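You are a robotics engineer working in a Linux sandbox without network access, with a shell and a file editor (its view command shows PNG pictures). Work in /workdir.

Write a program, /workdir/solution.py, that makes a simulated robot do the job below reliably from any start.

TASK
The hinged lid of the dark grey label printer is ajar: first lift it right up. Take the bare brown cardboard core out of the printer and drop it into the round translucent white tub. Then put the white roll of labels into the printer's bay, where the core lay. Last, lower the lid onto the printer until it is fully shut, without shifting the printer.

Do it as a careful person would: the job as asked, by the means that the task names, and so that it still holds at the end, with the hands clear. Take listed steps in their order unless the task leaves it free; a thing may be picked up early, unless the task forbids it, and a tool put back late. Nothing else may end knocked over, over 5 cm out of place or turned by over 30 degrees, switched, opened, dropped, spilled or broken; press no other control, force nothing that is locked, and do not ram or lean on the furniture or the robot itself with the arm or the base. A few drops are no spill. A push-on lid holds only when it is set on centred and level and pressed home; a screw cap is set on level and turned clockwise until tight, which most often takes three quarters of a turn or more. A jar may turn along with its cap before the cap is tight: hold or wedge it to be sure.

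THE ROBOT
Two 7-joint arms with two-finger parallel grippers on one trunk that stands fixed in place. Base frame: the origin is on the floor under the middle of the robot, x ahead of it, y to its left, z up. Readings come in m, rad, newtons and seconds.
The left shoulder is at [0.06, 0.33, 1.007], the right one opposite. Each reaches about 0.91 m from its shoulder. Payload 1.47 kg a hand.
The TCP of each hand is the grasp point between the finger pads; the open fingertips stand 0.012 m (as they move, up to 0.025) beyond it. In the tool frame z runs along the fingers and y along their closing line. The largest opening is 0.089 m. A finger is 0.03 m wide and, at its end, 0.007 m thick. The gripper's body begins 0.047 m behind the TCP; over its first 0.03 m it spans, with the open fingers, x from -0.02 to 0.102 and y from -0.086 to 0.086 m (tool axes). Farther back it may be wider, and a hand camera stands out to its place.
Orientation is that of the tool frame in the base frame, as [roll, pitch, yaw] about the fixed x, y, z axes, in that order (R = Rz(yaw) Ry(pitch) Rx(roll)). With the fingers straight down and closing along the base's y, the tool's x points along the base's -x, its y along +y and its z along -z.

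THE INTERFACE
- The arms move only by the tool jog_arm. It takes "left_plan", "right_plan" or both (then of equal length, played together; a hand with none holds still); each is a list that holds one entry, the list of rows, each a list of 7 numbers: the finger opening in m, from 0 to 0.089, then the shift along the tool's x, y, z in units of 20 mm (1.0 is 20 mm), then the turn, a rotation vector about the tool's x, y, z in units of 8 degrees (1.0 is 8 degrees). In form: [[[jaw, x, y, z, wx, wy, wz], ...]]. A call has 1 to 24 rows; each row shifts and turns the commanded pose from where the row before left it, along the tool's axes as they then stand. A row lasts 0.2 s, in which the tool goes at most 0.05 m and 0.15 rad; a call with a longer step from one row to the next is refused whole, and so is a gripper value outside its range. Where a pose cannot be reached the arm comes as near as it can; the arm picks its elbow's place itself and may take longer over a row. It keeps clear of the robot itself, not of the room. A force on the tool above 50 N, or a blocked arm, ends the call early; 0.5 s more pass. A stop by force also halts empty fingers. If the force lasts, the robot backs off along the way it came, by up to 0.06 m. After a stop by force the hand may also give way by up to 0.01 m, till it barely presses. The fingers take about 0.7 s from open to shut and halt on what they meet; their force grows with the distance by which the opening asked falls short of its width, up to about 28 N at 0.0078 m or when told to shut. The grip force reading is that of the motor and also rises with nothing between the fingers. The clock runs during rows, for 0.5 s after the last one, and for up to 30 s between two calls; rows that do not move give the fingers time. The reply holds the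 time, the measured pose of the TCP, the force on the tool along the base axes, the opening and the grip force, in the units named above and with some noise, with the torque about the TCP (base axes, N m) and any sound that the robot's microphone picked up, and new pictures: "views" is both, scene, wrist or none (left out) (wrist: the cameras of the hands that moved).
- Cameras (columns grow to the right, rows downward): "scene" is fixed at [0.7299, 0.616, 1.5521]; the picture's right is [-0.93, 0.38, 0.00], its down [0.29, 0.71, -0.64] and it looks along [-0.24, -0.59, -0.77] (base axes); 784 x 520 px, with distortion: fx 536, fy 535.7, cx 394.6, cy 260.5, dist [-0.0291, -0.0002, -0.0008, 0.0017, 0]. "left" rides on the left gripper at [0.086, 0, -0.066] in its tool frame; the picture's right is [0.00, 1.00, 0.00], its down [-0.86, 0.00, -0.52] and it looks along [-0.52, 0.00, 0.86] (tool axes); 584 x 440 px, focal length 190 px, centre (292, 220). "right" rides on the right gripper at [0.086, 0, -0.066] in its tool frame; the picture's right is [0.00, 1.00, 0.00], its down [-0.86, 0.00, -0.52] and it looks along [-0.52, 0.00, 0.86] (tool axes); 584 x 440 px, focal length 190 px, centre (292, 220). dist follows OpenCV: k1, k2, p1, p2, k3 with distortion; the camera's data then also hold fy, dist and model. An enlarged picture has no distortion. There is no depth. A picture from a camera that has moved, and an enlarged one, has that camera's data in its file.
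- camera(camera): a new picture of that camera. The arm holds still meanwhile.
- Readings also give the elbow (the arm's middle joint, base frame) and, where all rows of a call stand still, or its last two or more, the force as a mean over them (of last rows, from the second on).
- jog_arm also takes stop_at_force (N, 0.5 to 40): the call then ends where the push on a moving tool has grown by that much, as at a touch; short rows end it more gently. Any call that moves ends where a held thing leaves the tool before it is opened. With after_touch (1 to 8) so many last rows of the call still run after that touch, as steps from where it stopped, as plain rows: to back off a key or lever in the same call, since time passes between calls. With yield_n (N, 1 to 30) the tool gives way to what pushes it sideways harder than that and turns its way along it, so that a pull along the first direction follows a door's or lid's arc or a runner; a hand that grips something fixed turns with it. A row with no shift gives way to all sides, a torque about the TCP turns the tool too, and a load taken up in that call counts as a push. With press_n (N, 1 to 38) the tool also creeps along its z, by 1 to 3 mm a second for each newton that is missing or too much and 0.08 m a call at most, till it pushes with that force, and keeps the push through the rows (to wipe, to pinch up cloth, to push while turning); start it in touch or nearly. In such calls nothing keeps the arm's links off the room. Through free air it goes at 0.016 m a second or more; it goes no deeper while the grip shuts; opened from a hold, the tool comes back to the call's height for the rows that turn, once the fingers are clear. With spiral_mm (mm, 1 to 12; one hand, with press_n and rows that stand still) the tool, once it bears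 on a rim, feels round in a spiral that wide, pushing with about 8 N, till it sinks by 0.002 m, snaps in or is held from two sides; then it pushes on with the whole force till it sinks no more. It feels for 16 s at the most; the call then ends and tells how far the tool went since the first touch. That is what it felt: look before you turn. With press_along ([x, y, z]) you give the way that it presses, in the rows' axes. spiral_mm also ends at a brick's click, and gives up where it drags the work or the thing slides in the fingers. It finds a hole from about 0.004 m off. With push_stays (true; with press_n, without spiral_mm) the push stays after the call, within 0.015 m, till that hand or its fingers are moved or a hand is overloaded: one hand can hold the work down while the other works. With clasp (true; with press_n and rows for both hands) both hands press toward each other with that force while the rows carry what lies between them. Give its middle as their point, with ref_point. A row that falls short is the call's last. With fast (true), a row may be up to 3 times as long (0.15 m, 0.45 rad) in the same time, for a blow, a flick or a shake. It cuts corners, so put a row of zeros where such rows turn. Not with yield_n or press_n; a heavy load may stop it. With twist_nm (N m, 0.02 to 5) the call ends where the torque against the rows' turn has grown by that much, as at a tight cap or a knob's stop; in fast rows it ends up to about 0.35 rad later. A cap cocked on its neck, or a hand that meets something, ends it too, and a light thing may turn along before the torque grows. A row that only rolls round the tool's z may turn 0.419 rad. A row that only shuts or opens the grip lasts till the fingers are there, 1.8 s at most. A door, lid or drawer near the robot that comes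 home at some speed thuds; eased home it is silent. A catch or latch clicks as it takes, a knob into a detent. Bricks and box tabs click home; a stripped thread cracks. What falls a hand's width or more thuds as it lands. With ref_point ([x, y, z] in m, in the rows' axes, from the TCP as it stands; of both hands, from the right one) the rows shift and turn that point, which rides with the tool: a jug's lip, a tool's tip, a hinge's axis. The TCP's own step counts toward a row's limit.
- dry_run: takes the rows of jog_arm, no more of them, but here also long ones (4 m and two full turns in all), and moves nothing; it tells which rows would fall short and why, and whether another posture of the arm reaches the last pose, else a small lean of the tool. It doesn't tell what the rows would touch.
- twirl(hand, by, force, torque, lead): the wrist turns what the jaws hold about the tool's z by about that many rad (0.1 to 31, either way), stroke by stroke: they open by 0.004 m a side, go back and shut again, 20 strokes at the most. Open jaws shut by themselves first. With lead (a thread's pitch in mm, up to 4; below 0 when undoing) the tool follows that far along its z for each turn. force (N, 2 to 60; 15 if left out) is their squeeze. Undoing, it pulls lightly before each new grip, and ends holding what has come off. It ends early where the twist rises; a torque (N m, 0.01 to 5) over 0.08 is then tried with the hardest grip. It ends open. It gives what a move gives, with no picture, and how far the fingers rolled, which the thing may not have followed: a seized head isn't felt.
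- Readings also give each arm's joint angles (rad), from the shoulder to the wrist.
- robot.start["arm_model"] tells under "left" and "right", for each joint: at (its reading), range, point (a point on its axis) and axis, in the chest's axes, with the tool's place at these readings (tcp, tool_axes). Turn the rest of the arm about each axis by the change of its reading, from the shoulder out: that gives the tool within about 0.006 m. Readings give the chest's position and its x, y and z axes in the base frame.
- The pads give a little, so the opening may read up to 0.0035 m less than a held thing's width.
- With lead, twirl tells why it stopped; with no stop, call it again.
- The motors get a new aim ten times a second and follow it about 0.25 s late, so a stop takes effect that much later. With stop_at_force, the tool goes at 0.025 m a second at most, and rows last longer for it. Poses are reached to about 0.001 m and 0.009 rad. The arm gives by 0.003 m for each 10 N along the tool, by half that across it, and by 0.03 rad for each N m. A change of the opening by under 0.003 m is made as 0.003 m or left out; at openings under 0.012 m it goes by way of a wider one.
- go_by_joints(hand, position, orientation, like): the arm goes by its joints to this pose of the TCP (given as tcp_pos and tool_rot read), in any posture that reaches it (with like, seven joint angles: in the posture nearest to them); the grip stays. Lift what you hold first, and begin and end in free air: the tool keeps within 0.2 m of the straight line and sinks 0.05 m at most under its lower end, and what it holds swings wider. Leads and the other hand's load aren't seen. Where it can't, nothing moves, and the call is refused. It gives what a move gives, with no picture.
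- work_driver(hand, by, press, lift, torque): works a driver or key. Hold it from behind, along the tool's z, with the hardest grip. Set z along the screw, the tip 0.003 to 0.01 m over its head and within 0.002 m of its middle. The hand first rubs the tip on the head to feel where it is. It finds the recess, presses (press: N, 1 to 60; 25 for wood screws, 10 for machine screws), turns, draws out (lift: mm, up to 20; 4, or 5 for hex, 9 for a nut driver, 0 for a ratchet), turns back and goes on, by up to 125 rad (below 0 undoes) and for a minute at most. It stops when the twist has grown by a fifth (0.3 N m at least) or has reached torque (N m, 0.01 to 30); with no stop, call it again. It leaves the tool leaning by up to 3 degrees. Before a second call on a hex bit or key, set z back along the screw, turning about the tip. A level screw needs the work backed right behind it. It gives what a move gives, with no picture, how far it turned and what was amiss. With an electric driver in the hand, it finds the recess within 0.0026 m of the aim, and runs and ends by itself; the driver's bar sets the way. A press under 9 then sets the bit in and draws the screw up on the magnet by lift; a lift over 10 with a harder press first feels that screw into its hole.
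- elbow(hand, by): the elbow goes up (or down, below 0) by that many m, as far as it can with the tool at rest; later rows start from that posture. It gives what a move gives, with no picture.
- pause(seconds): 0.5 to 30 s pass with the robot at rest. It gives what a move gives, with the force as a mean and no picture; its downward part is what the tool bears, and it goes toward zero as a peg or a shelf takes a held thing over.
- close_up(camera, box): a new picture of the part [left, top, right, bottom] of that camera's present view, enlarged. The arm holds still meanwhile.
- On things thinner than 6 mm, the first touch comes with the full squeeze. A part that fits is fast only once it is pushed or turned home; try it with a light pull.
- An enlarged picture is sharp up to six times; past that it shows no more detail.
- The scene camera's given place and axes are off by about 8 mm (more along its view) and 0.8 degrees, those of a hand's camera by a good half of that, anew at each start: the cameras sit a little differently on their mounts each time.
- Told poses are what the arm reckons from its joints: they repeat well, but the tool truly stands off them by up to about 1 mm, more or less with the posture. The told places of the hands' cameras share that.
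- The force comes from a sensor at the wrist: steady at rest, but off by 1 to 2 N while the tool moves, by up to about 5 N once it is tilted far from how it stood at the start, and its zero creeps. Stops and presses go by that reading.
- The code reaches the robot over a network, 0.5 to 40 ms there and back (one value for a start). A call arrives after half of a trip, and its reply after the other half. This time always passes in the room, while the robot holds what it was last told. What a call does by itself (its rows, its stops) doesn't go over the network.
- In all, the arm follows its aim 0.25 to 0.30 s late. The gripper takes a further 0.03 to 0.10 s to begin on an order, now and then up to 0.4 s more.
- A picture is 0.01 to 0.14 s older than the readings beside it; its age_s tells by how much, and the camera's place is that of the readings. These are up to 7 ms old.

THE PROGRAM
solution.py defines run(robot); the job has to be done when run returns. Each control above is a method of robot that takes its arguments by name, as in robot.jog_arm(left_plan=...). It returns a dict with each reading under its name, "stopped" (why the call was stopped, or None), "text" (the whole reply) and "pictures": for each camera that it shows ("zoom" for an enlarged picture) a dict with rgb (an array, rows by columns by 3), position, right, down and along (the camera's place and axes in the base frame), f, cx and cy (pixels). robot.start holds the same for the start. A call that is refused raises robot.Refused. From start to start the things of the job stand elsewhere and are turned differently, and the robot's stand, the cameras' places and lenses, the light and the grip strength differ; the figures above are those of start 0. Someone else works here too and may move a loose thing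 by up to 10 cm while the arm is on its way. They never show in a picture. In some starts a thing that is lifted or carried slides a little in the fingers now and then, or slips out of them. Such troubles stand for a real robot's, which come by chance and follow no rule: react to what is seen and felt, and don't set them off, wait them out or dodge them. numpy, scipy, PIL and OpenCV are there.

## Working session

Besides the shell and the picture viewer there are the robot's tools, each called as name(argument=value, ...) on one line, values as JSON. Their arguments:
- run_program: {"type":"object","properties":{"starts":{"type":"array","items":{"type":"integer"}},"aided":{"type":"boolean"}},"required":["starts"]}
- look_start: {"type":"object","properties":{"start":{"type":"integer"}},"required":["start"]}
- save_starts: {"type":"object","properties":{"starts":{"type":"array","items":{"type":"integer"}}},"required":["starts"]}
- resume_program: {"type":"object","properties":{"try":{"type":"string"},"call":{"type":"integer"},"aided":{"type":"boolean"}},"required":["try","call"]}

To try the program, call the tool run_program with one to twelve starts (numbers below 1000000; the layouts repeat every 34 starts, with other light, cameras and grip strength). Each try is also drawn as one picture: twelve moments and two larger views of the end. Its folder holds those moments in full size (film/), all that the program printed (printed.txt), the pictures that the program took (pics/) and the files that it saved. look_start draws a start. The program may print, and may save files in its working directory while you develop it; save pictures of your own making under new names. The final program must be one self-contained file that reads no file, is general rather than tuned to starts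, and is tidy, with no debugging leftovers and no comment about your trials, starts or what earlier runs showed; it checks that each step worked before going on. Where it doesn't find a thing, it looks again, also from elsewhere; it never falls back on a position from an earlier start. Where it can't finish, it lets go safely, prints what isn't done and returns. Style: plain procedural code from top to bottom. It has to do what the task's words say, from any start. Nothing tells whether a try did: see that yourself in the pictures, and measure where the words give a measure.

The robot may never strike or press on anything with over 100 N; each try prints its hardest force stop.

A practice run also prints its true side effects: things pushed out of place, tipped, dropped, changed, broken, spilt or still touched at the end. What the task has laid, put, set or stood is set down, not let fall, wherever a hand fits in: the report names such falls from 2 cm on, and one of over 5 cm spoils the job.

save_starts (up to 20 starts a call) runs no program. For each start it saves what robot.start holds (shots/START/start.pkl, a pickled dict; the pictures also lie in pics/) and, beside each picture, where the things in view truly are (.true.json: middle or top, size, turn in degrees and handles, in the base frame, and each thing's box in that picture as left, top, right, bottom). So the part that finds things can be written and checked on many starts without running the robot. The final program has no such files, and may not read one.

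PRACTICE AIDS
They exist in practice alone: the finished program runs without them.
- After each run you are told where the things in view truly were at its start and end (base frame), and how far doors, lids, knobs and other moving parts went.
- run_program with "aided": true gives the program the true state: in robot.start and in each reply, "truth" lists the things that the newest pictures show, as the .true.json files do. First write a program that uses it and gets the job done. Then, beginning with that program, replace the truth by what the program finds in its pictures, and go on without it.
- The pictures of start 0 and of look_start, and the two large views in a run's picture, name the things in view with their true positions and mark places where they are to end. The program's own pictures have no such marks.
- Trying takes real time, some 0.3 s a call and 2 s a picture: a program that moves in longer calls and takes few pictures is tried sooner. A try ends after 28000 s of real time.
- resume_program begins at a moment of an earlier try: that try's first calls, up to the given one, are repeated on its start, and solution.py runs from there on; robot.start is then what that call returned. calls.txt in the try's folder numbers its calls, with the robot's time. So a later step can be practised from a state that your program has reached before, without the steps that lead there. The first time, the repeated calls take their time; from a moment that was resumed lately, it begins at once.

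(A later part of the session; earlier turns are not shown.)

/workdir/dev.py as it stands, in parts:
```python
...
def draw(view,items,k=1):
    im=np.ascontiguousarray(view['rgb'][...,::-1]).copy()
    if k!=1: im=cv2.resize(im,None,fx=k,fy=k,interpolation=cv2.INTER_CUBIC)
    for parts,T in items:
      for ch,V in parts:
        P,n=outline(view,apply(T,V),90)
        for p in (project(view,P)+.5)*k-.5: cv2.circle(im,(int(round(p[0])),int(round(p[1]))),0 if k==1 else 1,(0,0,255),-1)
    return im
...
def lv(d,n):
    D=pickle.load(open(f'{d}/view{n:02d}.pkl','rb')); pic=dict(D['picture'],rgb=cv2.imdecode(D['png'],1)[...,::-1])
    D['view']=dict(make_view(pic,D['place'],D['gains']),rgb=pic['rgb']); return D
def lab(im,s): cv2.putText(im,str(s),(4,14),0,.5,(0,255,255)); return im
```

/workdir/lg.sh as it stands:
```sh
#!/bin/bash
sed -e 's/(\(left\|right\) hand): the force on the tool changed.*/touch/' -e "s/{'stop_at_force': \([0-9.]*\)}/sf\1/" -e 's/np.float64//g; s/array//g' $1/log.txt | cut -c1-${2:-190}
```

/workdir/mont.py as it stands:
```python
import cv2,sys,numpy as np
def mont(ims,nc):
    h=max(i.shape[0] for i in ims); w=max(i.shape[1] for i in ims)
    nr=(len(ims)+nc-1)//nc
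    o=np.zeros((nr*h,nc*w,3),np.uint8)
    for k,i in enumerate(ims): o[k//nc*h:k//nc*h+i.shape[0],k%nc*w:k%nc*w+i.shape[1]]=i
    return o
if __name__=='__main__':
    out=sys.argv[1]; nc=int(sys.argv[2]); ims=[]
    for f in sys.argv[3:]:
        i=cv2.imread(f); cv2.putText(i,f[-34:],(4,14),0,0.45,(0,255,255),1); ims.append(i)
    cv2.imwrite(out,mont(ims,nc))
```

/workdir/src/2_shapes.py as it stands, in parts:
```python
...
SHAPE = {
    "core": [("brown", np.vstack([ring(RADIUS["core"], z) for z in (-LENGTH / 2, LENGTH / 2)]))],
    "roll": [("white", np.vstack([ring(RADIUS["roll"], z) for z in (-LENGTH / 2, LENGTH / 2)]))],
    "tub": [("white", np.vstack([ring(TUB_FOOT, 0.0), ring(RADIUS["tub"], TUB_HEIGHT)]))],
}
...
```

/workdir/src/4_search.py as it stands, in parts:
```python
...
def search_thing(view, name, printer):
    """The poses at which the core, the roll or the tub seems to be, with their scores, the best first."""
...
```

View /workdir/v/a.png

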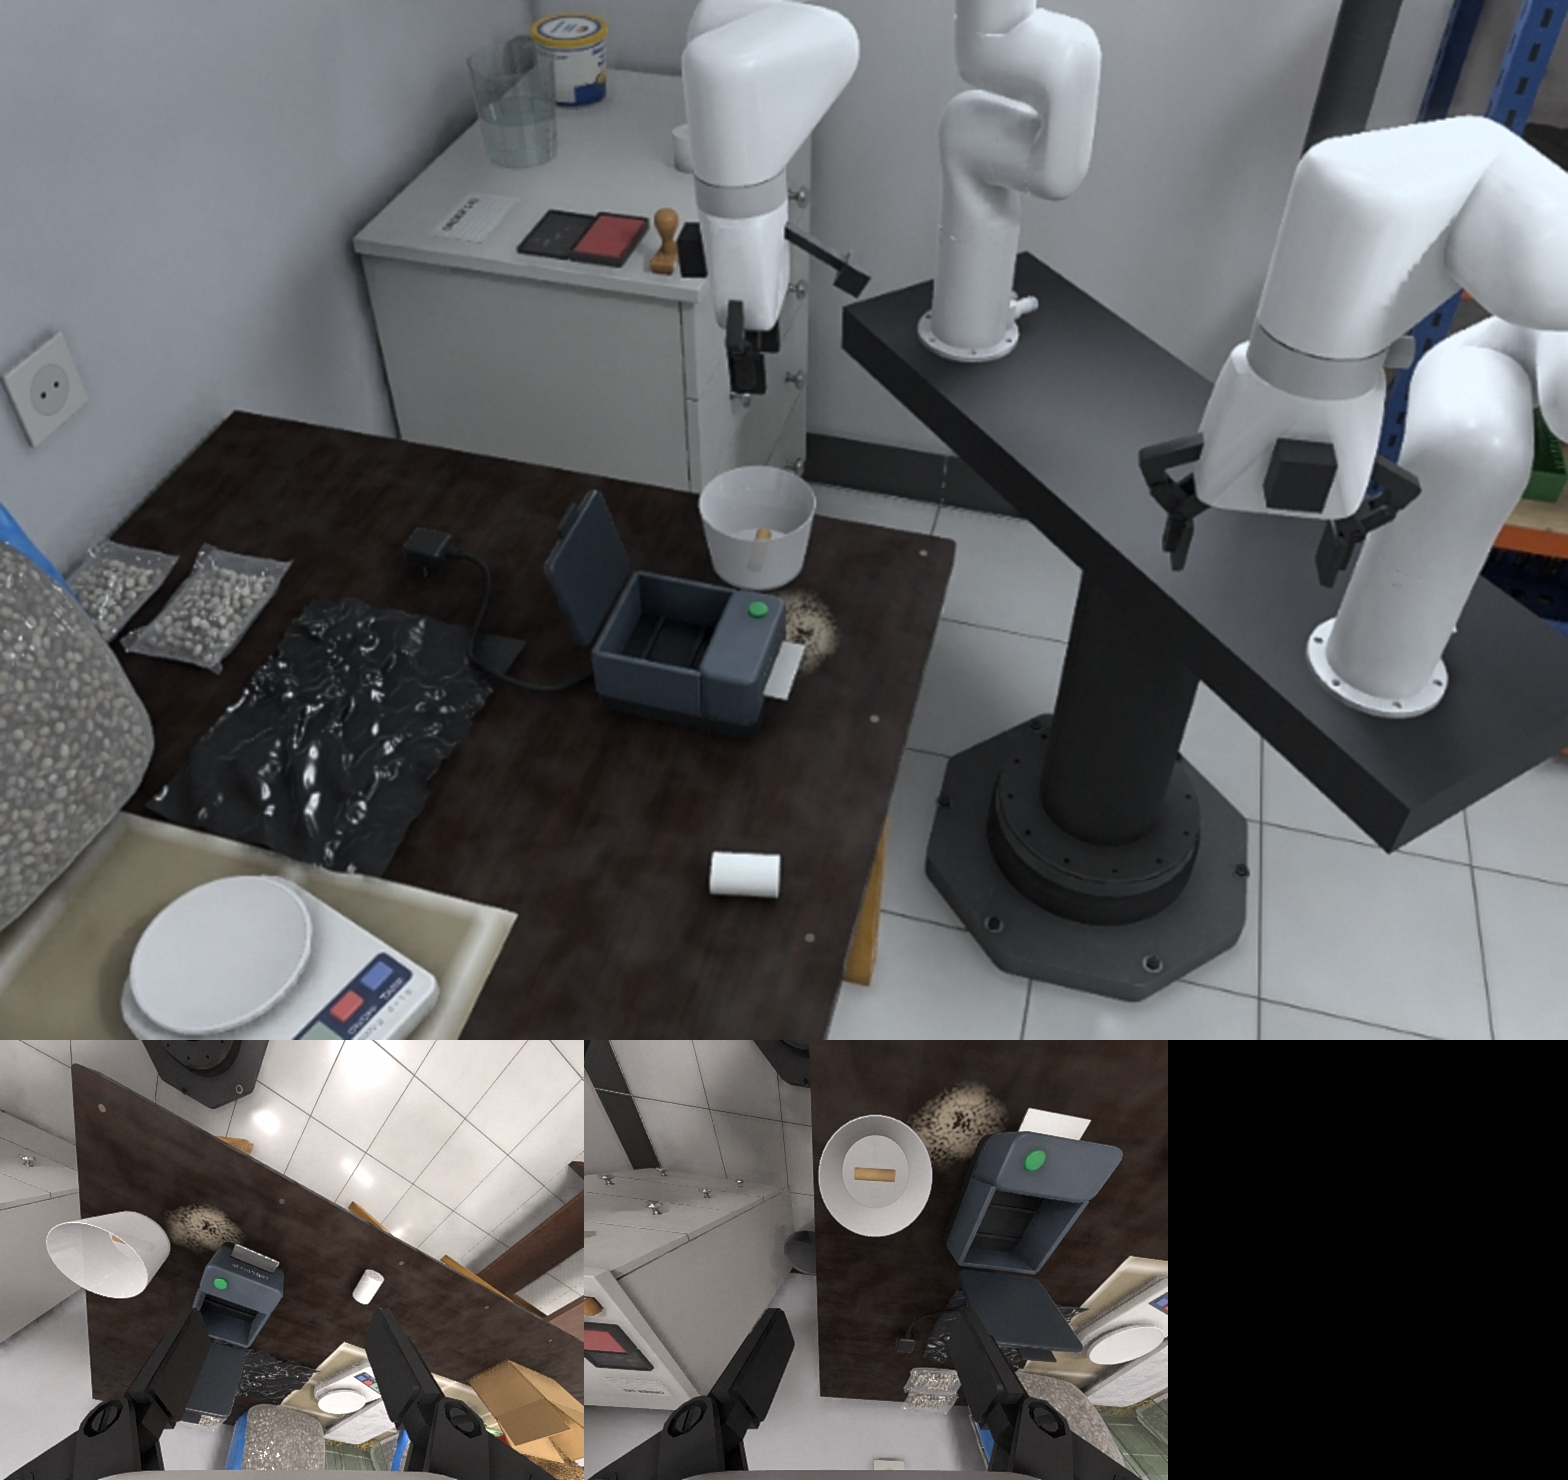

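```bash
cd /workdir && for s in 9 11; do ./lg.sh runs/011_start$s 150 | grep -v '^   view' | awk '/^costs/{c++} c>=1' | awk '/^look roll/{exit} {print}' | grep -v '^   [lr] t.*g 0\.[0-9] ' ; echo; done; for s in 7 8 10 12 13; do echo $s; grep -c '^look' runs/011_start$s/log.txt; grep '^costs\|^press\|^rest' runs/011_start$s/log.txt | sed 's/np.float64//g'; tail -2 runs/011_start$s/log.txt | cut -c1-20; done
```

```text
costs {'left': (11.352761861506204), 'right': (8.587681175226049)}
grip core 4.5 [0.6453 0.0193 0.8002] [135.   4.] 0.052 0.057999999999999996
look core right [(0.77, ([0.6462, 0.0183, 0.7778]), 45), (0.13, ([0.5156, 0.0822, 0.7577]), 122)]
grip core 4.58 [0.6451 0.0194 0.8003] [135.   4.] 0.052 0.057999999999999996
   r t59.0 n3  [0.645, 0.0193, 0.7987] [135.   4.] F [0.1, -0.1, 0.3] w 0.0512 g 14.6 j3 0.065 j7 -1.728 
drop_core: the core is not in the fingers
look core right [(0.68, ([0.6458, 0.0181, 0.7777]), 45), (0.09, ([0.7196, 0.1009, 0.7577]), 136)]
look core scene [(0.73, ([0.6462, 0.0183, 0.7777]), 44), (0.38, ([0.4355, 0.1562, 0.7577]), 67)]
look tub right [(0.08, ([1.0665, 0.1282, 0.7502]), 0), (0.07, ([1.0789, 0.1495, 0.7502]), 0)]
look tub scene [(0.87, ([ 0.4741, -0.0375,  0.7503]), 0), (0.11, ([ 0.2937, -0.0493,  0.7502]), 0)]
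costs {'left': (11.443597716347655), 'right': (8.6594540969182)}
grip core 4.59 [0.6451 0.0195 0.8002] [134.   4.] 0.052 0.057999999999999996
look core right [(0.67, ([0.6459, 0.018 , 0.7777]), 45), (0.09, ([0.5131, 0.0507, 0.7577]), 46)]
grip core 5.08 [0.6459 0.018  0.8003] [135.   0.] 0.052 0.057999999999999996
   r t79.7 n3  [0.6461, 0.0185, 0.7992] [136.   0.] F [0.3, 0.1, 0.2] w 0.0512 g 14.4 j3 0.113 j7 -1.778 
   r t81.9 n8  [0.6458, 0.0181, 0.8599] [136.   0.] F [0.2, 0.0, -0.3] w 0.0512 g 14.4 j3 0.126 j7 -1.782 
in hand [-0.0016  0.0003  0.0029] [-0.  1.  0.] 0.95
drop 4.08 [ 0.474  -0.0373  0.819 ] [140.  -4.]
   r t87.6 n14  [0.4739, -0.0375, 0.8787] [140.  -4.] F [0.3, 0.1, 0.0] w 0.0512 g 13.9 j3 0.23 j7 -1.857 
look tub right [(0.72, ([ 0.4741, -0.0402,  0.7506]), 0), (0.06, ([0.6146, 0.0846, 0.7502]), 0)]
drop 4.07 [ 0.474  -0.04    0.8193] [140.  -4.]
   r t91.4 n2  [0.4744, -0.0399, 0.8796] [140.  -4.] F [0.0, 0.1, 0.0] w 0.0512 g 14.3 j3 0.229 j7 -1.854 
   r t94.8 n14 sf4 [0.4739, -0.04, 0.8196] [140.  -4.] F [0.1, 0.1, 0.1] w 0.0512 g 14.2 j3 0.176 j7 -1.862 
look core right [(0.89, ([ 0.4696, -0.0352,  0.7576]), 50), (0.2, ([1.0623, 0.2506, 0.7577]), 36)]
look core scene [(0.38, ([0.4356, 0.1563, 0.7577]), 67), (0.27, ([1.0065, 0.2219, 0.7577]), 103)]
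look core right [(0.9, ([ 0.4689, -0.035 ,  0.7577]), 51), (0.19, ([1.0635, 0.2549, 0.7577]), 39)]
look core scene [(0.38, ([0.4354, 0.1561, 0.7577]), 67), (0.26, ([1.0065, 0.2219, 0.7577]), 103)]
look core right [(0.93, ([ 0.4694, -0.0347,  0.7577]), 51), (0.22, ([1.0668, 0.2562, 0.7577]), 38)]
look core scene [(0.37, ([0.4353, 0.1555, 0.7577]), 67), (0.27, ([1.0065, 0.2218, 0.7577]), 103)]
look core right [(0.86, ([ 0.4672, -0.0361,  0.7576]), 51), (0.23, ([1.0523, 0.2481, 0.7577]), 38)]
look tub right [(0.24, ([ 0.4756, -0.0403,  0.7504]), 0), (0.2, ([1.0233, 0.1616, 0.7502]), 0)]
look tub scene [(0.87, ([ 0.4741, -0.0375,  0.7503]), 0), (0.14, ([ 0.6884, -0.2804,  0.7502]), 0)]

costs {'left': (11.504479577005757), 'right': (8.50497765255987)}
grip core 4.44 [0.6468 0.0165 0.7996] [135.  -0.] 0.052 0.057999999999999996
look core right [(0.87, ([0.6466, 0.0173, 0.7771]), 45), (0.16, ([1.0701, 0.0109, 0.7571]), 4)]
grip core 4.7 [0.6466 0.0173 0.7997] [135.  -0.] 0.052 0.057999999999999996
   r t66.3 n3  [0.6463, 0.0174, 0.7979] [135.  -0.] F [0.2, -0.1, 0.1] w 0.0515 g 8.2 j3 0.044 j7 -1.806 
   r t68.5 n8  [0.6464, 0.0176, 0.8598] [135.  -0.] F [0.3, 0.1, 0.0] w 0.0515 g 8.8 j3 0.051 j7 -1.796 
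in hand [-0.001   0.      0.0012] [-0.    1.    0.01] 0.95
drop 4.13 [ 0.5361 -0.1486  0.817 ] [120.  -4.]
drop_core: the core is not in the fingers
look core right [(0.9, ([0.6461, 0.017 , 0.7771]), 45), (0.17, ([0.9064, 0.1921, 0.757 ]), 49)]
look core scene [(0.65, ([0.6457, 0.0147, 0.777 ]), 46), (0.25, ([1.0295, 0.2151, 0.757 ]), 28)]
look tub right [(0.81, ([ 0.5365, -0.1472,  0.7502]), 0), (0.11, ([0.9697, 0.1243, 0.7496]), 0)]
costs {'left': (12.733868617933439), 'right': (9.66804132257722)}
grip core 5.6 [0.6457 0.0147 0.7996] [136.  -0.] 0.052 0.057999999999999996
look core right [(0.86, ([0.6459, 0.0171, 0.7771]), 45), (0.11, ([0.7131, 0.0959, 0.757 ]), 135)]
grip core 4.86 [0.6459 0.0171 0.7997] [135.  -0.] 0.052 0.057999999999999996
   r t89.3 n3  [0.6463, 0.0174, 0.7981] [136.   0.] F [-0.8, -0.3, 2.3] w 0.0515 g 10.1 j3 0.026 j7 -1.817 
   r t91.5 n8  [0.6461, 0.0168, 0.8589] [136.  -0.] F [0.5, 0.3, -0.3] w 0.0515 g 10.5 j3 0.038 j7 -1.819 
in hand [-0.0008  0.0005  0.0016] [-0.01  1.    0.01] 0.97
drop 4.06 [ 0.5361 -0.1466  0.8174] [120.  -0.]
   r t97.8 n17  [0.5371, -0.1466, 0.8782] [120.  -0.] F [0.1, -0.4, -0.3] w 0.0515 g 10.5 j3 -0.061 j7 -1.745 
look tub right [(0.65, ([ 0.5365, -0.1482,  0.7501]), 0), (0.16, ([ 0.6386, -0.3899,  0.7495]), 0)]
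drop 4.05 [ 0.536  -0.1476  0.8174] [120.  -0.]
   r t101.4 n2  [0.5356, -0.1474, 0.8773] [120.   0.] F [0.2, 0.2, 0.0] w 0.0515 g 10.0 j3 -0.061 j7 -1.733 
   r t104.6 n13 sf4 [0.5357, -0.1479, 0.8174] [120.   0.] F [0.5, 0.3, 0.1] w 0.0515 g 10.3 j3 -0.049 j7 -1.742 
look core right [(0.9, ([ 0.5361, -0.1488,  0.757 ]), 32), (0.17, ([ 1.1699, -0.1607,  0.7571]), -3)]
look core scene [(0.26, ([1.0294, 0.2152, 0.757 ]), 28), (0.25, ([0.4095, 0.144 , 0.757 ]), 95)]
look core right [(0.93, ([ 0.5358, -0.1481,  0.757 ]), 31), (0.18, ([ 1.1807, -0.154 ,  0.7571]), 1)]
look core scene [(0.26, ([1.0296, 0.215 , 0.757 ]), 29), (0.23, ([1.0072, 0.1908, 0.757 ]), 65)]
look core right [(0.94, ([ 0.5355, -0.1481,  0.757 ]), 31), (0.18, ([ 1.1662, -0.1549,  0.7571]), 1)]
look core scene [(0.26, ([1.0294, 0.2149, 0.757 ]), 29), (0.24, ([0.4098, 0.1436, 0.757 ]), 95)]
look core right [(0.46, ([ 0.5346, -0.151 ,  0.757 ]), 32), (0.26, ([1.0506, 0.243 , 0.757 ]), 39)]
look core scene [(0.25, ([1.0295, 0.2152, 0.757 ]), 28), (0.22, ([0.4099, 0.1468, 0.757 ]), 96)]
look core right [(0.15, ([ 1.1724, -0.1909,  0.7571]), 157), (0.14, ([0.7479, 0.4786, 0.757 ]), 65)]
look core scene [(0.25, ([1.0296, 0.2151, 0.757 ]), 28), (0.22, ([0.4104, 0.1439, 0.757 ]), 92)]
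look core right [(0.82, ([ 0.5376, -0.1502,  0.757 ]), 31), (0.22, ([1.0662, 0.2497, 0.757 ]), 36)]
look tub right [(0.98, ([ 0.536 , -0.1484,  0.7499]), 0), (0.13, ([1.1011, 0.2073, 0.7495]), 0)]

7
14
costs {'left': (11.900790093599813), 'right': (8.509944146091748)}
costs {'left': (7.4933429249020715), 'right': (103.0567305926452)}
rest [0.0004 0.0004 0.0007]
press 6 0.1122 False
press 16 0.1087 True
   r t188.4 n24  [0.
Done.
8
24
costs {'left': (12.689826094068405), 'right': (9.524514285889122)}
costs {'left': (8.33216926442455), 'right': (103.62184863370743)}
rest [ 0.0001 -0.     -0.0002]
press 6 0.1122 False
press 16 0.1087 True
   l t201.8 n2  [0.3
Done.
10
24
costs {'left': (11.797569503096284), 'right': (8.552006266226691)}
costs {'left': (7.252916009440528), 'right': (103.35939179596608)}
rest [ 0.0007 -0.0003 -0.0002]
press 6 0.1128 False
press 16 0.1092 True
   l t192.9 n22  [0.
Done.
12
18
costs {'left': (11.720473581428045), 'right': (8.990957115374131)}
costs {'left': (8.299926882368194), 'right': (103.36744832805819)}
rest [ 0.0007 -0.      0.0028]
press 6 0.1125 False
press 16 0.1088 True
   l t182.9 n22  [0.
Done.
13
26
costs {'left': (11.468242722114399), 'right': (8.138674700780665)}
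costs {'left': (7.463902277659614), 'right': (5.531892617455369)}
rest [0.0005 0.0001 0.0001]
press 6 0.112 False
press 16 0.1081 True
   r t182.6 n24  [0.
Done.
```

run_program(starts=[14,15,16,17,18,19,34,36,37,38,39,40])

```text
start 14: the program ran to its end; ended at 209 s after 122 calls; force stops 0; side effects: none; picture: runs/012_start14/film.png
truly, at the start (base frame, m): printer lid middle [0.652, 0.013, 0.848], turned to 24.6 degrees (shut 0.0, open 105.0); bare label core middle [0.646, 0.018, 0.777], turned -135.0 degrees; weighing tub middle [0.66, -0.254, 0.788], turned 105.0 degrees; thin used label roll middle [0.769, 0.109, 0.766], turned -70.0 degrees; printer's roll bay top [0.646, 0.018, 0.77], turned -135.0 degrees; print key middle [0.571, 0.052, 0.826], slid to -0.0 (shut 0.0, open 0.002); label printer middle [0.622, 0.043, 0.787], turned -135.0 degrees
truly, at the end (base frame, m): printer lid middle [0.647, 0.017, 0.828], turned to -0.0 degrees (shut 0.0, open 105.0); bare label core middle [0.659, -0.252, 0.761], turned -151.0 degrees; weighing tub middle [0.66, -0.254, 0.788], turned 105.0 degrees; thin used label roll middle [0.647, 0.017, 0.786], turned 44.0 degrees; rubber stamp middle [0.354, -0.58, 0.839], turned -135.0 degrees; print key middle [0.571, 0.051, 0.826], slid to -0.0 (shut 0.0, open 0.002); ink pad middle [0.424, -0.686, 0.808], turned -135.0 degrees; label printer middle [0.622, 0.043, 0.787], turned -135.0 degrees
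truly, parts that move: printer lid turns from 0 (shut) to 105 (open) degrees: 24.6 at the start, -0 to 105 on the way, -0 at the end; print key slides from 0 (shut) to 2 (open) mm: -0 at the start, -0 to -0 on the way, -0 at the end; tare key slides from 0 (shut) to 2 (open) mm: -0 at the start, -0 to -0 on the way, -0 at the end; on/off key slides from 0 (shut) to 2 (open) mm: -0 at the start, -0 to -0 on the way, -0 at the end
Done.

start 15: the program ran to its end; ended at 193 s after 106 calls; force stops 0; side effects: none; picture: runs/012_start15/film.png
truly, at the start (base frame, m): printer lid middle [0.652, -0.058, 0.848], turned to 24.6 degrees (shut 0.0, open 105.0); bare label core middle [0.646, -0.052, 0.777], turned -135.0 degrees; weighing tub middle [0.643, -0.313, 0.788], turned -93.0 degrees; thin used label roll middle [0.597, 0.141, 0.766], turned -22.0 degrees; printer's roll bay top [0.646, -0.052, 0.77], turned -135.0 degrees; print key middle [0.571, -0.019, 0.826], slid to -0.0 (shut 0.0, open 0.002); label printer middle [0.622, -0.027, 0.787], turned -135.0 degrees
truly, at the end (base frame, m): printer lid middle [0.647, -0.053, 0.828], turned to -0.0 degrees (shut 0.0, open 105.0); bare label core middle [0.642, -0.313, 0.761], turned -150.0 degrees; weighing tub middle [0.643, -0.313, 0.788], turned -93.0 degrees; thin used label roll middle [0.646, -0.052, 0.786], turned 45.0 degrees; print key middle [0.571, -0.019, 0.826], slid to -0.0 (shut 0.0, open 0.002); rubber stamp middle [0.354, -0.65, 0.839], turned -135.0 degrees
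truly, parts that move: printer lid turns from 0 (shut) to 105 (open) degrees: 24.6 at the start, -0 to 105 on the way, -0 at the end; print key slides from 0 (shut) to 2 (open) mm: -0 at the start, -0 to -0 on the way, -0 at the end; tare key slides from 0 (shut) to 2 (open) mm: -0 at the start, -0 to -0 on the way, -0 at the end; on/off key slides from 0 (shut) to 2 (open) mm: -0 at the start, -0 to -0 on the way, -0 at the end
Done.

start 16: the program ran to its end; ended at 195 s after 106 calls; force stops 0; side effects: none; picture: runs/012_start16/film.png
truly, at the start (base frame, m): printer lid middle [0.723, 0.013, 0.848], turned to 24.6 degrees (shut 0.0, open 105.0); bare label core middle [0.717, 0.019, 0.777], turned -135.0 degrees; weighing tub middle [0.547, -0.016, 0.788], turned 142.0 degrees; thin used label roll middle [0.73, 0.309, 0.766], turned 122.0 degrees; print key middle [0.641, 0.052, 0.826], slid to -0.0 (shut 0.0, open 0.002); label printer middle [0.692, 0.043, 0.787], turned -135.0 degrees
truly, at the end (base frame, m): printer lid middle [0.718, 0.017, 0.828], turned to -0.0 degrees (shut 0.0, open 105.0); bare label core middle [0.545, -0.014, 0.761], turned -151.0 degrees; weighing tub middle [0.547, -0.016, 0.788], turned 142.0 degrees; thin used label roll middle [0.715, 0.02, 0.786], turned -135.0 degrees; rubber stamp middle [0.424, -0.58, 0.839], turned -135.0 degrees; ink pad middle [0.495, -0.686, 0.808], turned -135.0 degrees; print key middle [0.641, 0.052, 0.826], slid to -0.0 (shut 0.0, open 0.002)
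truly, parts that move: printer lid turns from 0 (shut) to 105 (open) degrees: 24.6 at the start, -0 to 105 on the way, -0 at the end; print key slides from 0 (shut) to 2 (open) mm: -0 at the start, -0 to -0 on the way, -0 at the end; tare key slides from 0 (shut) to 2 (open) mm: -0 at the start, -0 to -0 on the way, -0 at the end; on/off key slides from 0 (shut) to 2 (open) mm: -0 at the start, -0 to -0 on the way, -0 at the end
Done.

start 17: the program ran to its end; ended at 165 s after 89 calls; force stops 0; side effects: none; picture: runs/012_start17/film.png
truly, at the start (base frame, m): printer lid middle [0.687, -0.022, 0.848], turned to 24.6 degrees (shut 0.0, open 105.0); bare label core middle [0.682, -0.017, 0.777], turned -135.0 degrees; weighing tub middle [0.579, -0.128, 0.788], turned 64.0 degrees; thin used label roll middle [0.592, 0.172, 0.766], turned 157.0 degrees; printer's roll bay top [0.682, -0.017, 0.77], turned -135.0 degrees; print key middle [0.606, 0.016, 0.826], slid to -0.0 (shut 0.0, open 0.002); label printer middle [0.657, 0.008, 0.787], turned -135.0 degrees
truly, at the end (base frame, m): printer lid middle [0.683, -0.018, 0.828], turned to -0.0 degrees (shut 0.0, open 105.0); bare label core middle [0.579, -0.128, 0.761], turned -131.0 degrees; weighing tub middle [0.579, -0.128, 0.788], turned 64.0 degrees; thin used label roll middle [0.682, -0.018, 0.786], turned -136.0 degrees; printer's roll bay top [0.682, -0.017, 0.77], turned -135.0 degrees; rubber stamp middle [0.389, -0.615, 0.839], turned -135.0 degrees; print key middle [0.606, 0.016, 0.826], slid to -0.0 (shut 0.0, open 0.002)
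truly, parts that move: printer lid turns from 0 (shut) to 105 (open) degrees: 24.6 at the start, -0 to 105 on the way, -0 at the end; print key slides from 0 (shut) to 2 (open) mm: -0 at the start, -0 to -0 on the way, -0 at the end; tare key slides from 0 (shut) to 2 (open) mm: -0 at the start, -0 to -0 on the way, -0 at the end; on/off key slides from 0 (shut) to 2 (open) mm: -0 at the start, -0 to -0 on the way, -0 at the end
Done.

start 18: the program ran to its end; ended at 217 s after 123 calls; force stops 0; side effects: none; picture: runs/012_start18/film.png
truly, at the start (base frame, m): printer lid middle [0.652, -0.058, 0.848], turned to 24.6 degrees (shut 0.0, open 105.0); bare label core middle [0.646, -0.052, 0.777], turned -135.0 degrees; weighing tub middle [0.581, -0.206, 0.788], turned 130.0 degrees; thin used label roll middle [0.814, 0.07, 0.766], turned 55.0 degrees; printer's roll bay top [0.646, -0.052, 0.77], turned -135.0 degrees; print key middle [0.571, -0.019, 0.826], slid to -0.0 (shut 0.0, open 0.002); label printer middle [0.622, -0.027, 0.787], turned -135.0 degrees
truly, at the end (base frame, m): printer lid middle [0.647, -0.053, 0.828], turned to -0.0 degrees (shut 0.0, open 105.0); bare label core middle [0.579, -0.203, 0.761], turned -150.0 degrees; weighing tub middle [0.581, -0.206, 0.788], turned 130.0 degrees; thin used label roll middle [0.648, -0.053, 0.786], turned 45.0 degrees; printer's roll bay top [0.646, -0.052, 0.77], turned -135.0 degrees; print key middle [0.571, -0.019, 0.826], slid to -0.0 (shut 0.0, open 0.002); rubber stamp middle [0.354, -0.65, 0.839], turned -135.0 degrees
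truly, parts that move: printer lid turns from 0 (shut) to 105 (open) degrees: 24.6 at the start, -0 to 105 on the way, -0 at the end; print key slides from 0 (shut) to 2 (open) mm: -0 at the start, -0 to -0 on the way, -0 at the end; tare key slides from 0 (shut) to 2 (open) mm: -0 at the start, -0 to -0 on the way, -0 at the end; on/off key slides from 0 (shut) to 2 (open) mm: -0 at the start, -0 to -0 on the way, -0 at the end
Done.

start 19: the program ran to its end; ended at 162 s after 92 calls; force stops 0; side effects: none; picture: runs/012_start19/film.png
truly, at the start (base frame, m): printer lid middle [0.687, 0.048, 0.848], turned to 24.6 degrees (shut 0.0, open 105.0); bare label core middle [0.682, 0.054, 0.777], turned -135.0 degrees; weighing tub middle [0.5, -0.006, 0.788], turned -114.0 degrees; thin used label roll middle [0.725, 0.188, 0.766], turned -76.0 degrees; printer's roll bay top [0.682, 0.054, 0.77], turned -135.0 degrees; print key middle [0.606, 0.087, 0.826], slid to -0.0 (shut 0.0, open 0.002); label printer middle [0.657, 0.079, 0.787], turned -135.0 degrees
truly, at the end (base frame, m): printer lid middle [0.683, 0.053, 0.828], turned to -0.0 degrees (shut 0.0, open 105.0); bare label core middle [0.498, -0.005, 0.761], turned -151.0 degrees; weighing tub middle [0.5, -0.006, 0.788], turned -114.0 degrees; rubber stamp middle [0.389, -0.544, 0.839], turned -135.0 degrees; ink pad middle [0.46, -0.65, 0.808], turned -135.0 degrees; print key middle [0.606, 0.087, 0.826], slid to -0.0 (shut 0.0, open 0.002); label printer middle [0.657, 0.079, 0.787], turned -135.0 degrees
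truly, parts that move: printer lid turns from 0 (shut) to 105 (open) degrees: 24.6 at the start, -0 to 105 on the way, -0 at the end; print key slides from 0 (shut) to 2 (open) mm: -0 at the start, -0 to -0 on the way, -0 at the end; tare key slides from 0 (shut) to 2 (open) mm: -0 at the start, -0 to -0 on the way, -0 at the end; on/off key slides from 0 (shut) to 2 (open) mm: -0 at the start, -0 to -0 on the way, -0 at the end
Done.

start 34: the program ran to its end; ended at 241 s after 131 calls; force stops 0; side effects: none; picture: runs/012_start34/film.png
truly, at the start (base frame, m): printer lid middle [0.687, 0.048, 0.848], turned to 24.6 degrees (shut 0.0, open 105.0); bare label core middle [0.682, 0.054, 0.777], turned -135.0 degrees; weighing tub middle [0.53, -0.006, 0.788], turned -50.0 degrees; thin used label roll middle [0.738, 0.291, 0.766], turned -123.0 degrees; printer's roll bay top [0.682, 0.054, 0.77], turned -135.0 degrees; print key middle [0.606, 0.087, 0.826], slid to -0.0 (shut 0.0, open 0.002); label printer middle [0.657, 0.079, 0.787], turned -135.0 degrees
truly, at the end (base frame, m): printer lid middle [0.73, 0.006, 0.871], turned to 105.0 degrees (shut 0.0, open 105.0); bare label core middle [0.529, -0.005, 0.761], turned -150.0 degrees; weighing tub middle [0.53, -0.006, 0.788], turned -50.0 degrees; thin used label roll middle [0.738, 0.291, 0.766], turned -123.0 degrees; rubber stamp middle [0.389, -0.544, 0.839], turned -135.0 degrees; ink pad middle [0.46, -0.65, 0.808], turned -135.0 degrees; print key middle [0.606, 0.087, 0.826], slid to -0.0 (shut 0.0, open 0.002); label printer middle [0.657, 0.079, 0.787], turned -135.0 degrees
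truly, parts that move: printer lid turns from 0 (shut) to 105 (open) degrees: 24.6 at the start, 24.6 to 105 on the way, 105 at the end; print key slides from 0 (shut) to 2 (open) mm: -0 at the start, -0 to -0 on the way, -0 at the end; tare key slides from 0 (shut) to 2 (open) mm: -0 at the start, -0 to -0 on the way, -0 at the end; on/off key slides from 0 (shut) to 2 (open) mm: -0 at the start, -0 to -0 on the way, -0 at the end
drop_core: the core lies outside the tub
drop_core: the core is not in the fingers
drop_core: the core is not in the fingers
drop_core: the core is not in the fingers
drop_core: the core is not in the fingers
drop_core: the core is not in the fingers
Not done: drop the core into the tub, put the roll into the bay, shut the lid

start 36: the program ran to its end; ended at 157 s after 87 calls; force stops 0; side effects: none; picture: runs/012_start36/film.png
truly, at the start (base frame, m): printer lid middle [0.687, -0.022, 0.848], turned to 24.6 degrees (shut 0.0, open 105.0); bare label core middle [0.682, -0.017, 0.777], turned -135.0 degrees; weighing tub middle [0.542, -0.097, 0.788], turned -130.0 degrees; thin used label roll middle [0.634, 0.186, 0.766], turned -72.0 degrees; printer's roll bay top [0.682, -0.017, 0.77], turned -135.0 degrees; print key middle [0.606, 0.016, 0.826], slid to -0.0 (shut 0.0, open 0.002); label printer middle [0.657, 0.008, 0.787], turned -135.0 degrees
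truly, at the end (base frame, m): printer lid middle [0.683, -0.018, 0.828], turned to -0.0 degrees (shut 0.0, open 105.0); bare label core middle [0.542, -0.096, 0.761], turned -129.0 degrees; weighing tub middle [0.542, -0.097, 0.788], turned -130.0 degrees; thin used label roll middle [0.681, -0.016, 0.786], turned -135.0 degrees; printer's roll bay top [0.682, -0.017, 0.77], turned -135.0 degrees; rubber stamp middle [0.389, -0.615, 0.839], turned -135.0 degrees; print key middle [0.606, 0.016, 0.826], slid to -0.0 (shut 0.0, open 0.002)
truly, parts that move: printer lid turns from 0 (shut) to 105 (open) degrees: 24.6 at the start, -0 to 105 on the way, -0 at the end; print key slides from 0 (shut) to 2 (open) mm: -0 at the start, -0 to -0 on the way, -0 at the end; tare key slides from 0 (shut) to 2 (open) mm: -0 at the start, -0 to -0 on the way, -0 at the end; on/off key slides from 0 (shut) to 2 (open) mm: -0 at the start, -0 to -0 on the way, -0 at the end
Done.

start 37: the program ran to its end; ended at 202 s after 111 calls; force stops 0; side effects: none; picture: runs/012_start37/film.png
truly, at the start (base frame, m): printer lid middle [0.616, -0.022, 0.848], turned to 24.6 degrees (shut 0.0, open 105.0); bare label core middle [0.611, -0.017, 0.777], turned -135.0 degrees; weighing tub middle [0.399, -0.066, 0.788], turned -83.0 degrees; thin used label roll middle [0.651, 0.296, 0.766], turned -7.0 degrees; printer's roll bay top [0.611, -0.017, 0.77], turned -135.0 degrees; print key middle [0.535, 0.016, 0.826], slid to -0.0 (shut 0.0, open 0.002); label printer middle [0.586, 0.008, 0.787], turned -135.0 degrees; label printer cord middle [0.726, -0.12, 0.764]; label printer plug middle [0.756, -0.26, 0.771], turned -135.0 degrees
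truly, at the end (base frame, m): printer lid middle [0.612, -0.018, 0.828], turned to -0.0 degrees (shut 0.0, open 105.0); bare label core middle [0.399, -0.066, 0.761], turned -129.0 degrees; weighing tub middle [0.399, -0.066, 0.788], turned -83.0 degrees; thin used label roll middle [0.611, -0.016, 0.786], turned 45.0 degrees; printer's roll bay top [0.611, -0.017, 0.77], turned -135.0 degrees; print key middle [0.535, 0.016, 0.826], slid to -0.0 (shut 0.0, open 0.002); rubber stamp middle [0.318, -0.615, 0.839], turned -135.0 degrees
truly, parts that move: printer lid turns from 0 (shut) to 105 (open) degrees: 24.6 at the start, -0 to 105 on the way, -0 at the end; print key slides from 0 (shut) to 2 (open) mm: -0 at the start, -0 to -0 on the way, -0 at the end; tare key slides from 0 (shut) to 2 (open) mm: -0 at the start, -0 to -0 on the way, -0 at the end; on/off key slides from 0 (shut) to 2 (open) mm: -0 at the start, -0 to -0 on the way, -0 at the end; right box flap turns from 90 (shut) to -12 (open) degrees: -12 at the start, -12 to -12 on the way, -12 at the end
Done.

start 38: the program ran to its end; ended at 190 s after 108 calls; force stops 0; side effects: none; picture: runs/012_start38/film.png
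truly, at the start (base frame, m): printer lid middle [0.687, -0.022, 0.848], turned to 24.6 degrees (shut 0.0, open 105.0); bare label core middle [0.682, -0.017, 0.777], turned -135.0 degrees; weighing tub middle [0.718, -0.324, 0.788], turned -161.0 degrees; thin used label roll middle [0.634, 0.19, 0.766], turned -10.0 degrees; printer's roll bay top [0.682, -0.017, 0.77], turned -135.0 degrees; print key middle [0.606, 0.016, 0.826], slid to -0.0 (shut 0.0, open 0.002); label printer middle [0.657, 0.008, 0.787], turned -135.0 degrees
truly, at the end (base frame, m): printer lid middle [0.683, -0.018, 0.828], turned to -0.0 degrees (shut 0.0, open 105.0); bare label core middle [0.718, -0.319, 0.762], turned -171.0 degrees; weighing tub middle [0.718, -0.324, 0.788], turned -161.0 degrees; thin used label roll middle [0.683, -0.02, 0.786], turned 45.0 degrees; printer's roll bay top [0.682, -0.017, 0.77], turned -135.0 degrees; rubber stamp middle [0.389, -0.615, 0.839], turned -135.0 degrees
truly, parts that move: printer lid turns from 0 (shut) to 105 (open) degrees: 24.6 at the start, -0 to 105 on the way, -0 at the end; print key slides from 0 (shut) to 2 (open) mm: -0 at the start, -0 to -0 on the way, -0 at the end; tare key slides from 0 (shut) to 2 (open) mm: -0 at the start, -0 to -0 on the way, -0 at the end; on/off key slides from 0 (shut) to 2 (open) mm: -0 at the start, -0 to -0 on the way, -0 at the end
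Done.

start 39: the program ran to its end; ended at 220 s after 121 calls; force stops 0; side effects: none; picture: runs/012_start39/film.png
truly, at the start (base frame, m): printer lid middle [0.616, -0.022, 0.848], turned to 24.6 degrees (shut 0.0, open 105.0); bare label core middle [0.611, -0.017, 0.777], turned -135.0 degrees; weighing tub middle [0.622, -0.313, 0.788], turned 160.0 degrees; thin used label roll middle [0.733, 0.164, 0.766], turned -126.0 degrees; printer's roll bay top [0.611, -0.017, 0.77], turned -135.0 degrees; print key middle [0.535, 0.016, 0.826], slid to -0.0 (shut 0.0, open 0.002); label printer middle [0.586, 0.008, 0.787], turned -135.0 degrees
truly, at the end (base frame, m): printer lid middle [0.612, -0.018, 0.828], turned to -0.0 degrees (shut 0.0, open 105.0); bare label core middle [0.621, -0.31, 0.761], turned -170.0 degrees; weighing tub middle [0.622, -0.313, 0.788], turned 160.0 degrees; thin used label roll middle [0.609, -0.015, 0.786], turned -135.0 degrees; printer's roll bay top [0.611, -0.017, 0.77], turned -135.0 degrees; print key middle [0.535, 0.016, 0.826], slid to -0.0 (shut 0.0, open 0.002); rubber stamp middle [0.318, -0.615, 0.839], turned -135.0 degrees
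truly, parts that move: printer lid turns from 0 (shut) to 105 (open) degrees: 24.6 at the start, -0 to 105 on the way, -0 at the end; print key slides from 0 (shut) to 2 (open) mm: -0 at the start, -0 to -0 on the way, -0 at the end; tare key slides from 0 (shut) to 2 (open) mm: -0 at the start, -0 to -0 on the way, -0 at the end; on/off key slides from 0 (shut) to 2 (open) mm: -0 at the start, -0 to -0 on the way, -0 at the end
Done.

start 40: the program ran to its end; ended at 208 s after 111 calls; force stops 0; side effects: none; picture: runs/012_start40/film.png
truly, at the start (base frame, m): printer lid middle [0.652, 0.013, 0.848], turned to 24.6 degrees (shut 0.0, open 105.0); bare label core middle [0.646, 0.019, 0.777], turned -135.0 degrees; weighing tub middle [0.476, -0.026, 0.788], turned 92.0 degrees; thin used label roll middle [0.69, 0.3, 0.766], turned 111.0 degrees; printer's roll bay top [0.646, 0.019, 0.77], turned -135.0 degrees; print key middle [0.571, 0.052, 0.826], slid to -0.0 (shut 0.0, open 0.002); label printer middle [0.622, 0.043, 0.787], turned -135.0 degrees
truly, at the end (base frame, m): printer lid middle [0.647, 0.017, 0.828], turned to -0.0 degrees (shut 0.0, open 105.0); bare label core middle [0.474, -0.025, 0.761], turned -132.0 degrees; weighing tub middle [0.476, -0.026, 0.788], turned 92.0 degrees; thin used label roll middle [0.647, 0.017, 0.786], turned -135.0 degrees; rubber stamp middle [0.354, -0.58, 0.839], turned -135.0 degrees; print key middle [0.571, 0.052, 0.826], slid to -0.0 (shut 0.0, open 0.002); ink pad middle [0.424, -0.686, 0.808], turned -135.0 degrees; label printer middle [0.622, 0.043, 0.787], turned -135.0 degrees
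truly, parts that move: printer lid turns from 0 (shut) to 105 (open) degrees: 24.6 at the start, -0 to 105 on the way, -0 at the end; print key slides from 0 (shut) to 2 (open) mm: -0 at the start, -0 to -0 on the way, -0 at the end; tare key slides from 0 (shut) to 2 (open) mm: -0 at the start, -0 to -0 on the way, -0 at the end; on/off key slides from 0 (shut) to 2 (open) mm: -0 at the start, -0 to -0 on the way, -0 at the end
load_roll: the roll is not in the fingers
Done.
```

```bash
cd /workdir && ./lg.sh runs/012_start34 160 | awk '/^drop /{c++} c>=2' | head -50
```

```text
drop 4.14 [ 0.5302 -0.0061  0.8195] [120.  -4.]
   l t69.2 n2  [0.53, -0.0062, 0.879] [120.  -4.] F [0.1, 0.0, 0.0] w 0.0517 g 8.2 j3 -0.141 j7 2.698 
   l t72.4 n13 sf4 [0.53, -0.0063, 0.8201] [120.  -4.] F [0.2, 0.0, -0.2] w 0.0517 g 8.1 j3 -0.136 j7 2.693 
   l t73.8 n3  [0.53, -0.0063, 0.8201] [120.  -4.] F [0.2, 0.0, -0.2] w 0.0581 g 0.0 j3 -0.136 j7 2.693 
   l t75.9 n8  [0.5297, -0.0059, 0.88] [120.  -4.] F [-0.1, 0.2, 0.0] w 0.0581 g 0.1 j3 -0.145 j7 2.697 
   l t78.5 n10  [0.53, -0.006, 1.0025] [120.  -4.] F [0.1, 0.1, -0.5] w 0.0581 g 0.0 j3 -0.152 j7 2.698 
   view 13 left
look core left [(0.9, ([ 0.5295, -0.0059,  0.7595]), 31), (0.16, ([ 1.2082, -0.1346,  0.7595]), 168)]
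   view 14 scene
look core scene [(0.69, ([0.4062, 0.1362, 0.7595]), 46), (0.67, ([0.6138, 0.348 , 0.7595]), 46)]
   l t82.3 n11  [0.4353, 0.0962, 0.9714] [125.   0.] F [-0.1, 0.2, 0.2] w 0.0887 g 0.0 j3 -0.173 j7 2.759 
   view 15 left
look core left [(0.64, ([0.5334, 0.2544, 0.7595]), 33), (0.42, ([0.6679, 0.3886, 0.7595]), 35)]
   view 16 left
look tub left [(0.96, ([ 0.529 , -0.0049,  0.7522]), 0), (0.15, ([1.174 , 0.1539, 0.752 ]), 0)]
drop_core: the core lies outside the tub
   view 17 left
look core left [(0.65, ([0.5389, 0.2578, 0.7595]), 33), (0.4, ([0.668 , 0.3885, 0.7595]), 35)]
   view 18 left
look tub left [(0.95, ([ 0.529 , -0.0048,  0.7523]), 0), (0.15, ([1.1738, 0.1538, 0.752 ]), 0)]
costs {'left': (5.223963225054827), 'right': (14.541336944288993)}
grip core 1.16 [0.5389 0.2578 0.7821] [123.   0.] 0.052 0.076
   l t93.1 n16  [0.5389, 0.2567, 0.8415] [123.   0.] F [0.2, 0.3, 0.1] w 0.0762 g 0.1 j3 -0.342 j7 2.203 
   view 19 left
look core left [(0.4, ([0.4811, 0.254 , 0.7595]), 72), (0.26, ([0.4472, 0.1758, 0.7595]), 45)]
   view 20 scene
look core scene [(0.67, ([0.6139, 0.348 , 0.7595]), 46), (0.67, ([0.5351, 0.2676, 0.7595]), 46)]
grip core 1.13 [0.5351 0.2676 0.7821] [136.  -0.] 0.052 0.076
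   l t96.1 n6  [0.5348, 0.2685, 0.8423] [135.   0.] F [0.3, 0.2, -0.1] w 0.0762 g 0.0 j3 -0.379 j7 2.412 
   view 21 left
look core left [(0.52, ([0.7038, 0.4337, 0.7594]), 46), (0.43, ([0.6752, 0.4077, 0.7595]), 44)]
   view 22 scene
look core scene [(0.69, ([0.4061, 0.1362, 0.7595]), 46), (0.67, ([0.611 , 0.3451, 0.7595]), 45)]
grip core 1.09 [0.5351 0.2677 0.7821] [135.   0.] 0.052 0.076
   l t98.2 n2  [0.535, 0.2673, 0.8425] [135.   0.] F [0.2, 0.2, -0.2] w 0.0762 g 0.1 j3 -0.377 j7 2.414 
   l t101.7 n15 sf4 [0.5348, 0.2672, 0.7873] [135.  -0.] F [0.2, 0.3, 0.3] w 0.0762 g 0.0 j3 -0.342 j7 2.36 
   l t104.1 n9 sf3 [0.5361, 0.2675, 0.7799] [135.   0.] F [0.2, 0.3, 0.1] w 0.0762 g 0.1 j3 -0.337 j7 2.353 
   l t105.5 n3  [0.5361, 0.2675, 0.78] [135.   0.] F [0.3, 0.2, 0.1] w 0.0479 g 0.0 j3 -0.337 j7 2.353 
   l t107.4 n3  [0.5361, 0.2675, 0.7799] [135.   0.] F [0.2, 0.3, 0.0] w 0.0762 g 0.1 j3 -0.337 j7 2.353 
drop_core: the core is not in the fingers
   view 23 left
look core left [(0.71, ([0.6576, 0.4111, 0.7594]), 46), (0.62, ([0.587 , 0.3395, 0.7595]), 45)]
   view 24 scene
look core scene [(0.75, ([0.5873, 0.3208, 0.7595]), 46), (0.74, ([0.5307, 0.2633, 0.7595]), 46)]
   view 25 left
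look tub left [(0.06, ([0.5311, 0.0025, 0.7521]), 0), (0.03, ([ 0.6885, -0.2071,  0.752 ]), 0)]
   view 26 scene
look tub scene [(0.14, ([0.5576, 0.0357, 0.752 ]), 0), (0.11, ([1.0281, 0.2477, 0.752 ]), 0)]
   l t110.4 n4  [0.535, 0.2679, 0.8324] [135.   0.] F [0.4, 0.2, -0.1] w 0.0762 g 0.1 j3 -0.37 j7 2.393 
   l t115.6 n23  [0.5383, -0.054, 0.9711] [99. -0.] F [0.1, 0.0, 0.1] w 0.0887 g 0.0 j3 -0.106 j7 2.381 
```

```bash
cd /workdir && python3 -c "
from dev import *
d='runs/012_start34'
ims=[]
for n in (14,15,21,23):
    D=lv(d,n); r=search_thing(D['view'],'core',D['printer'])
    ims.append(lab(draw(D['view'],[(SHAPE['core'],p) for s,p in r if s>.45]),n))
cv2.imwrite('v/a.png',mont(ims,2))
"
```

```text
(no output)
```

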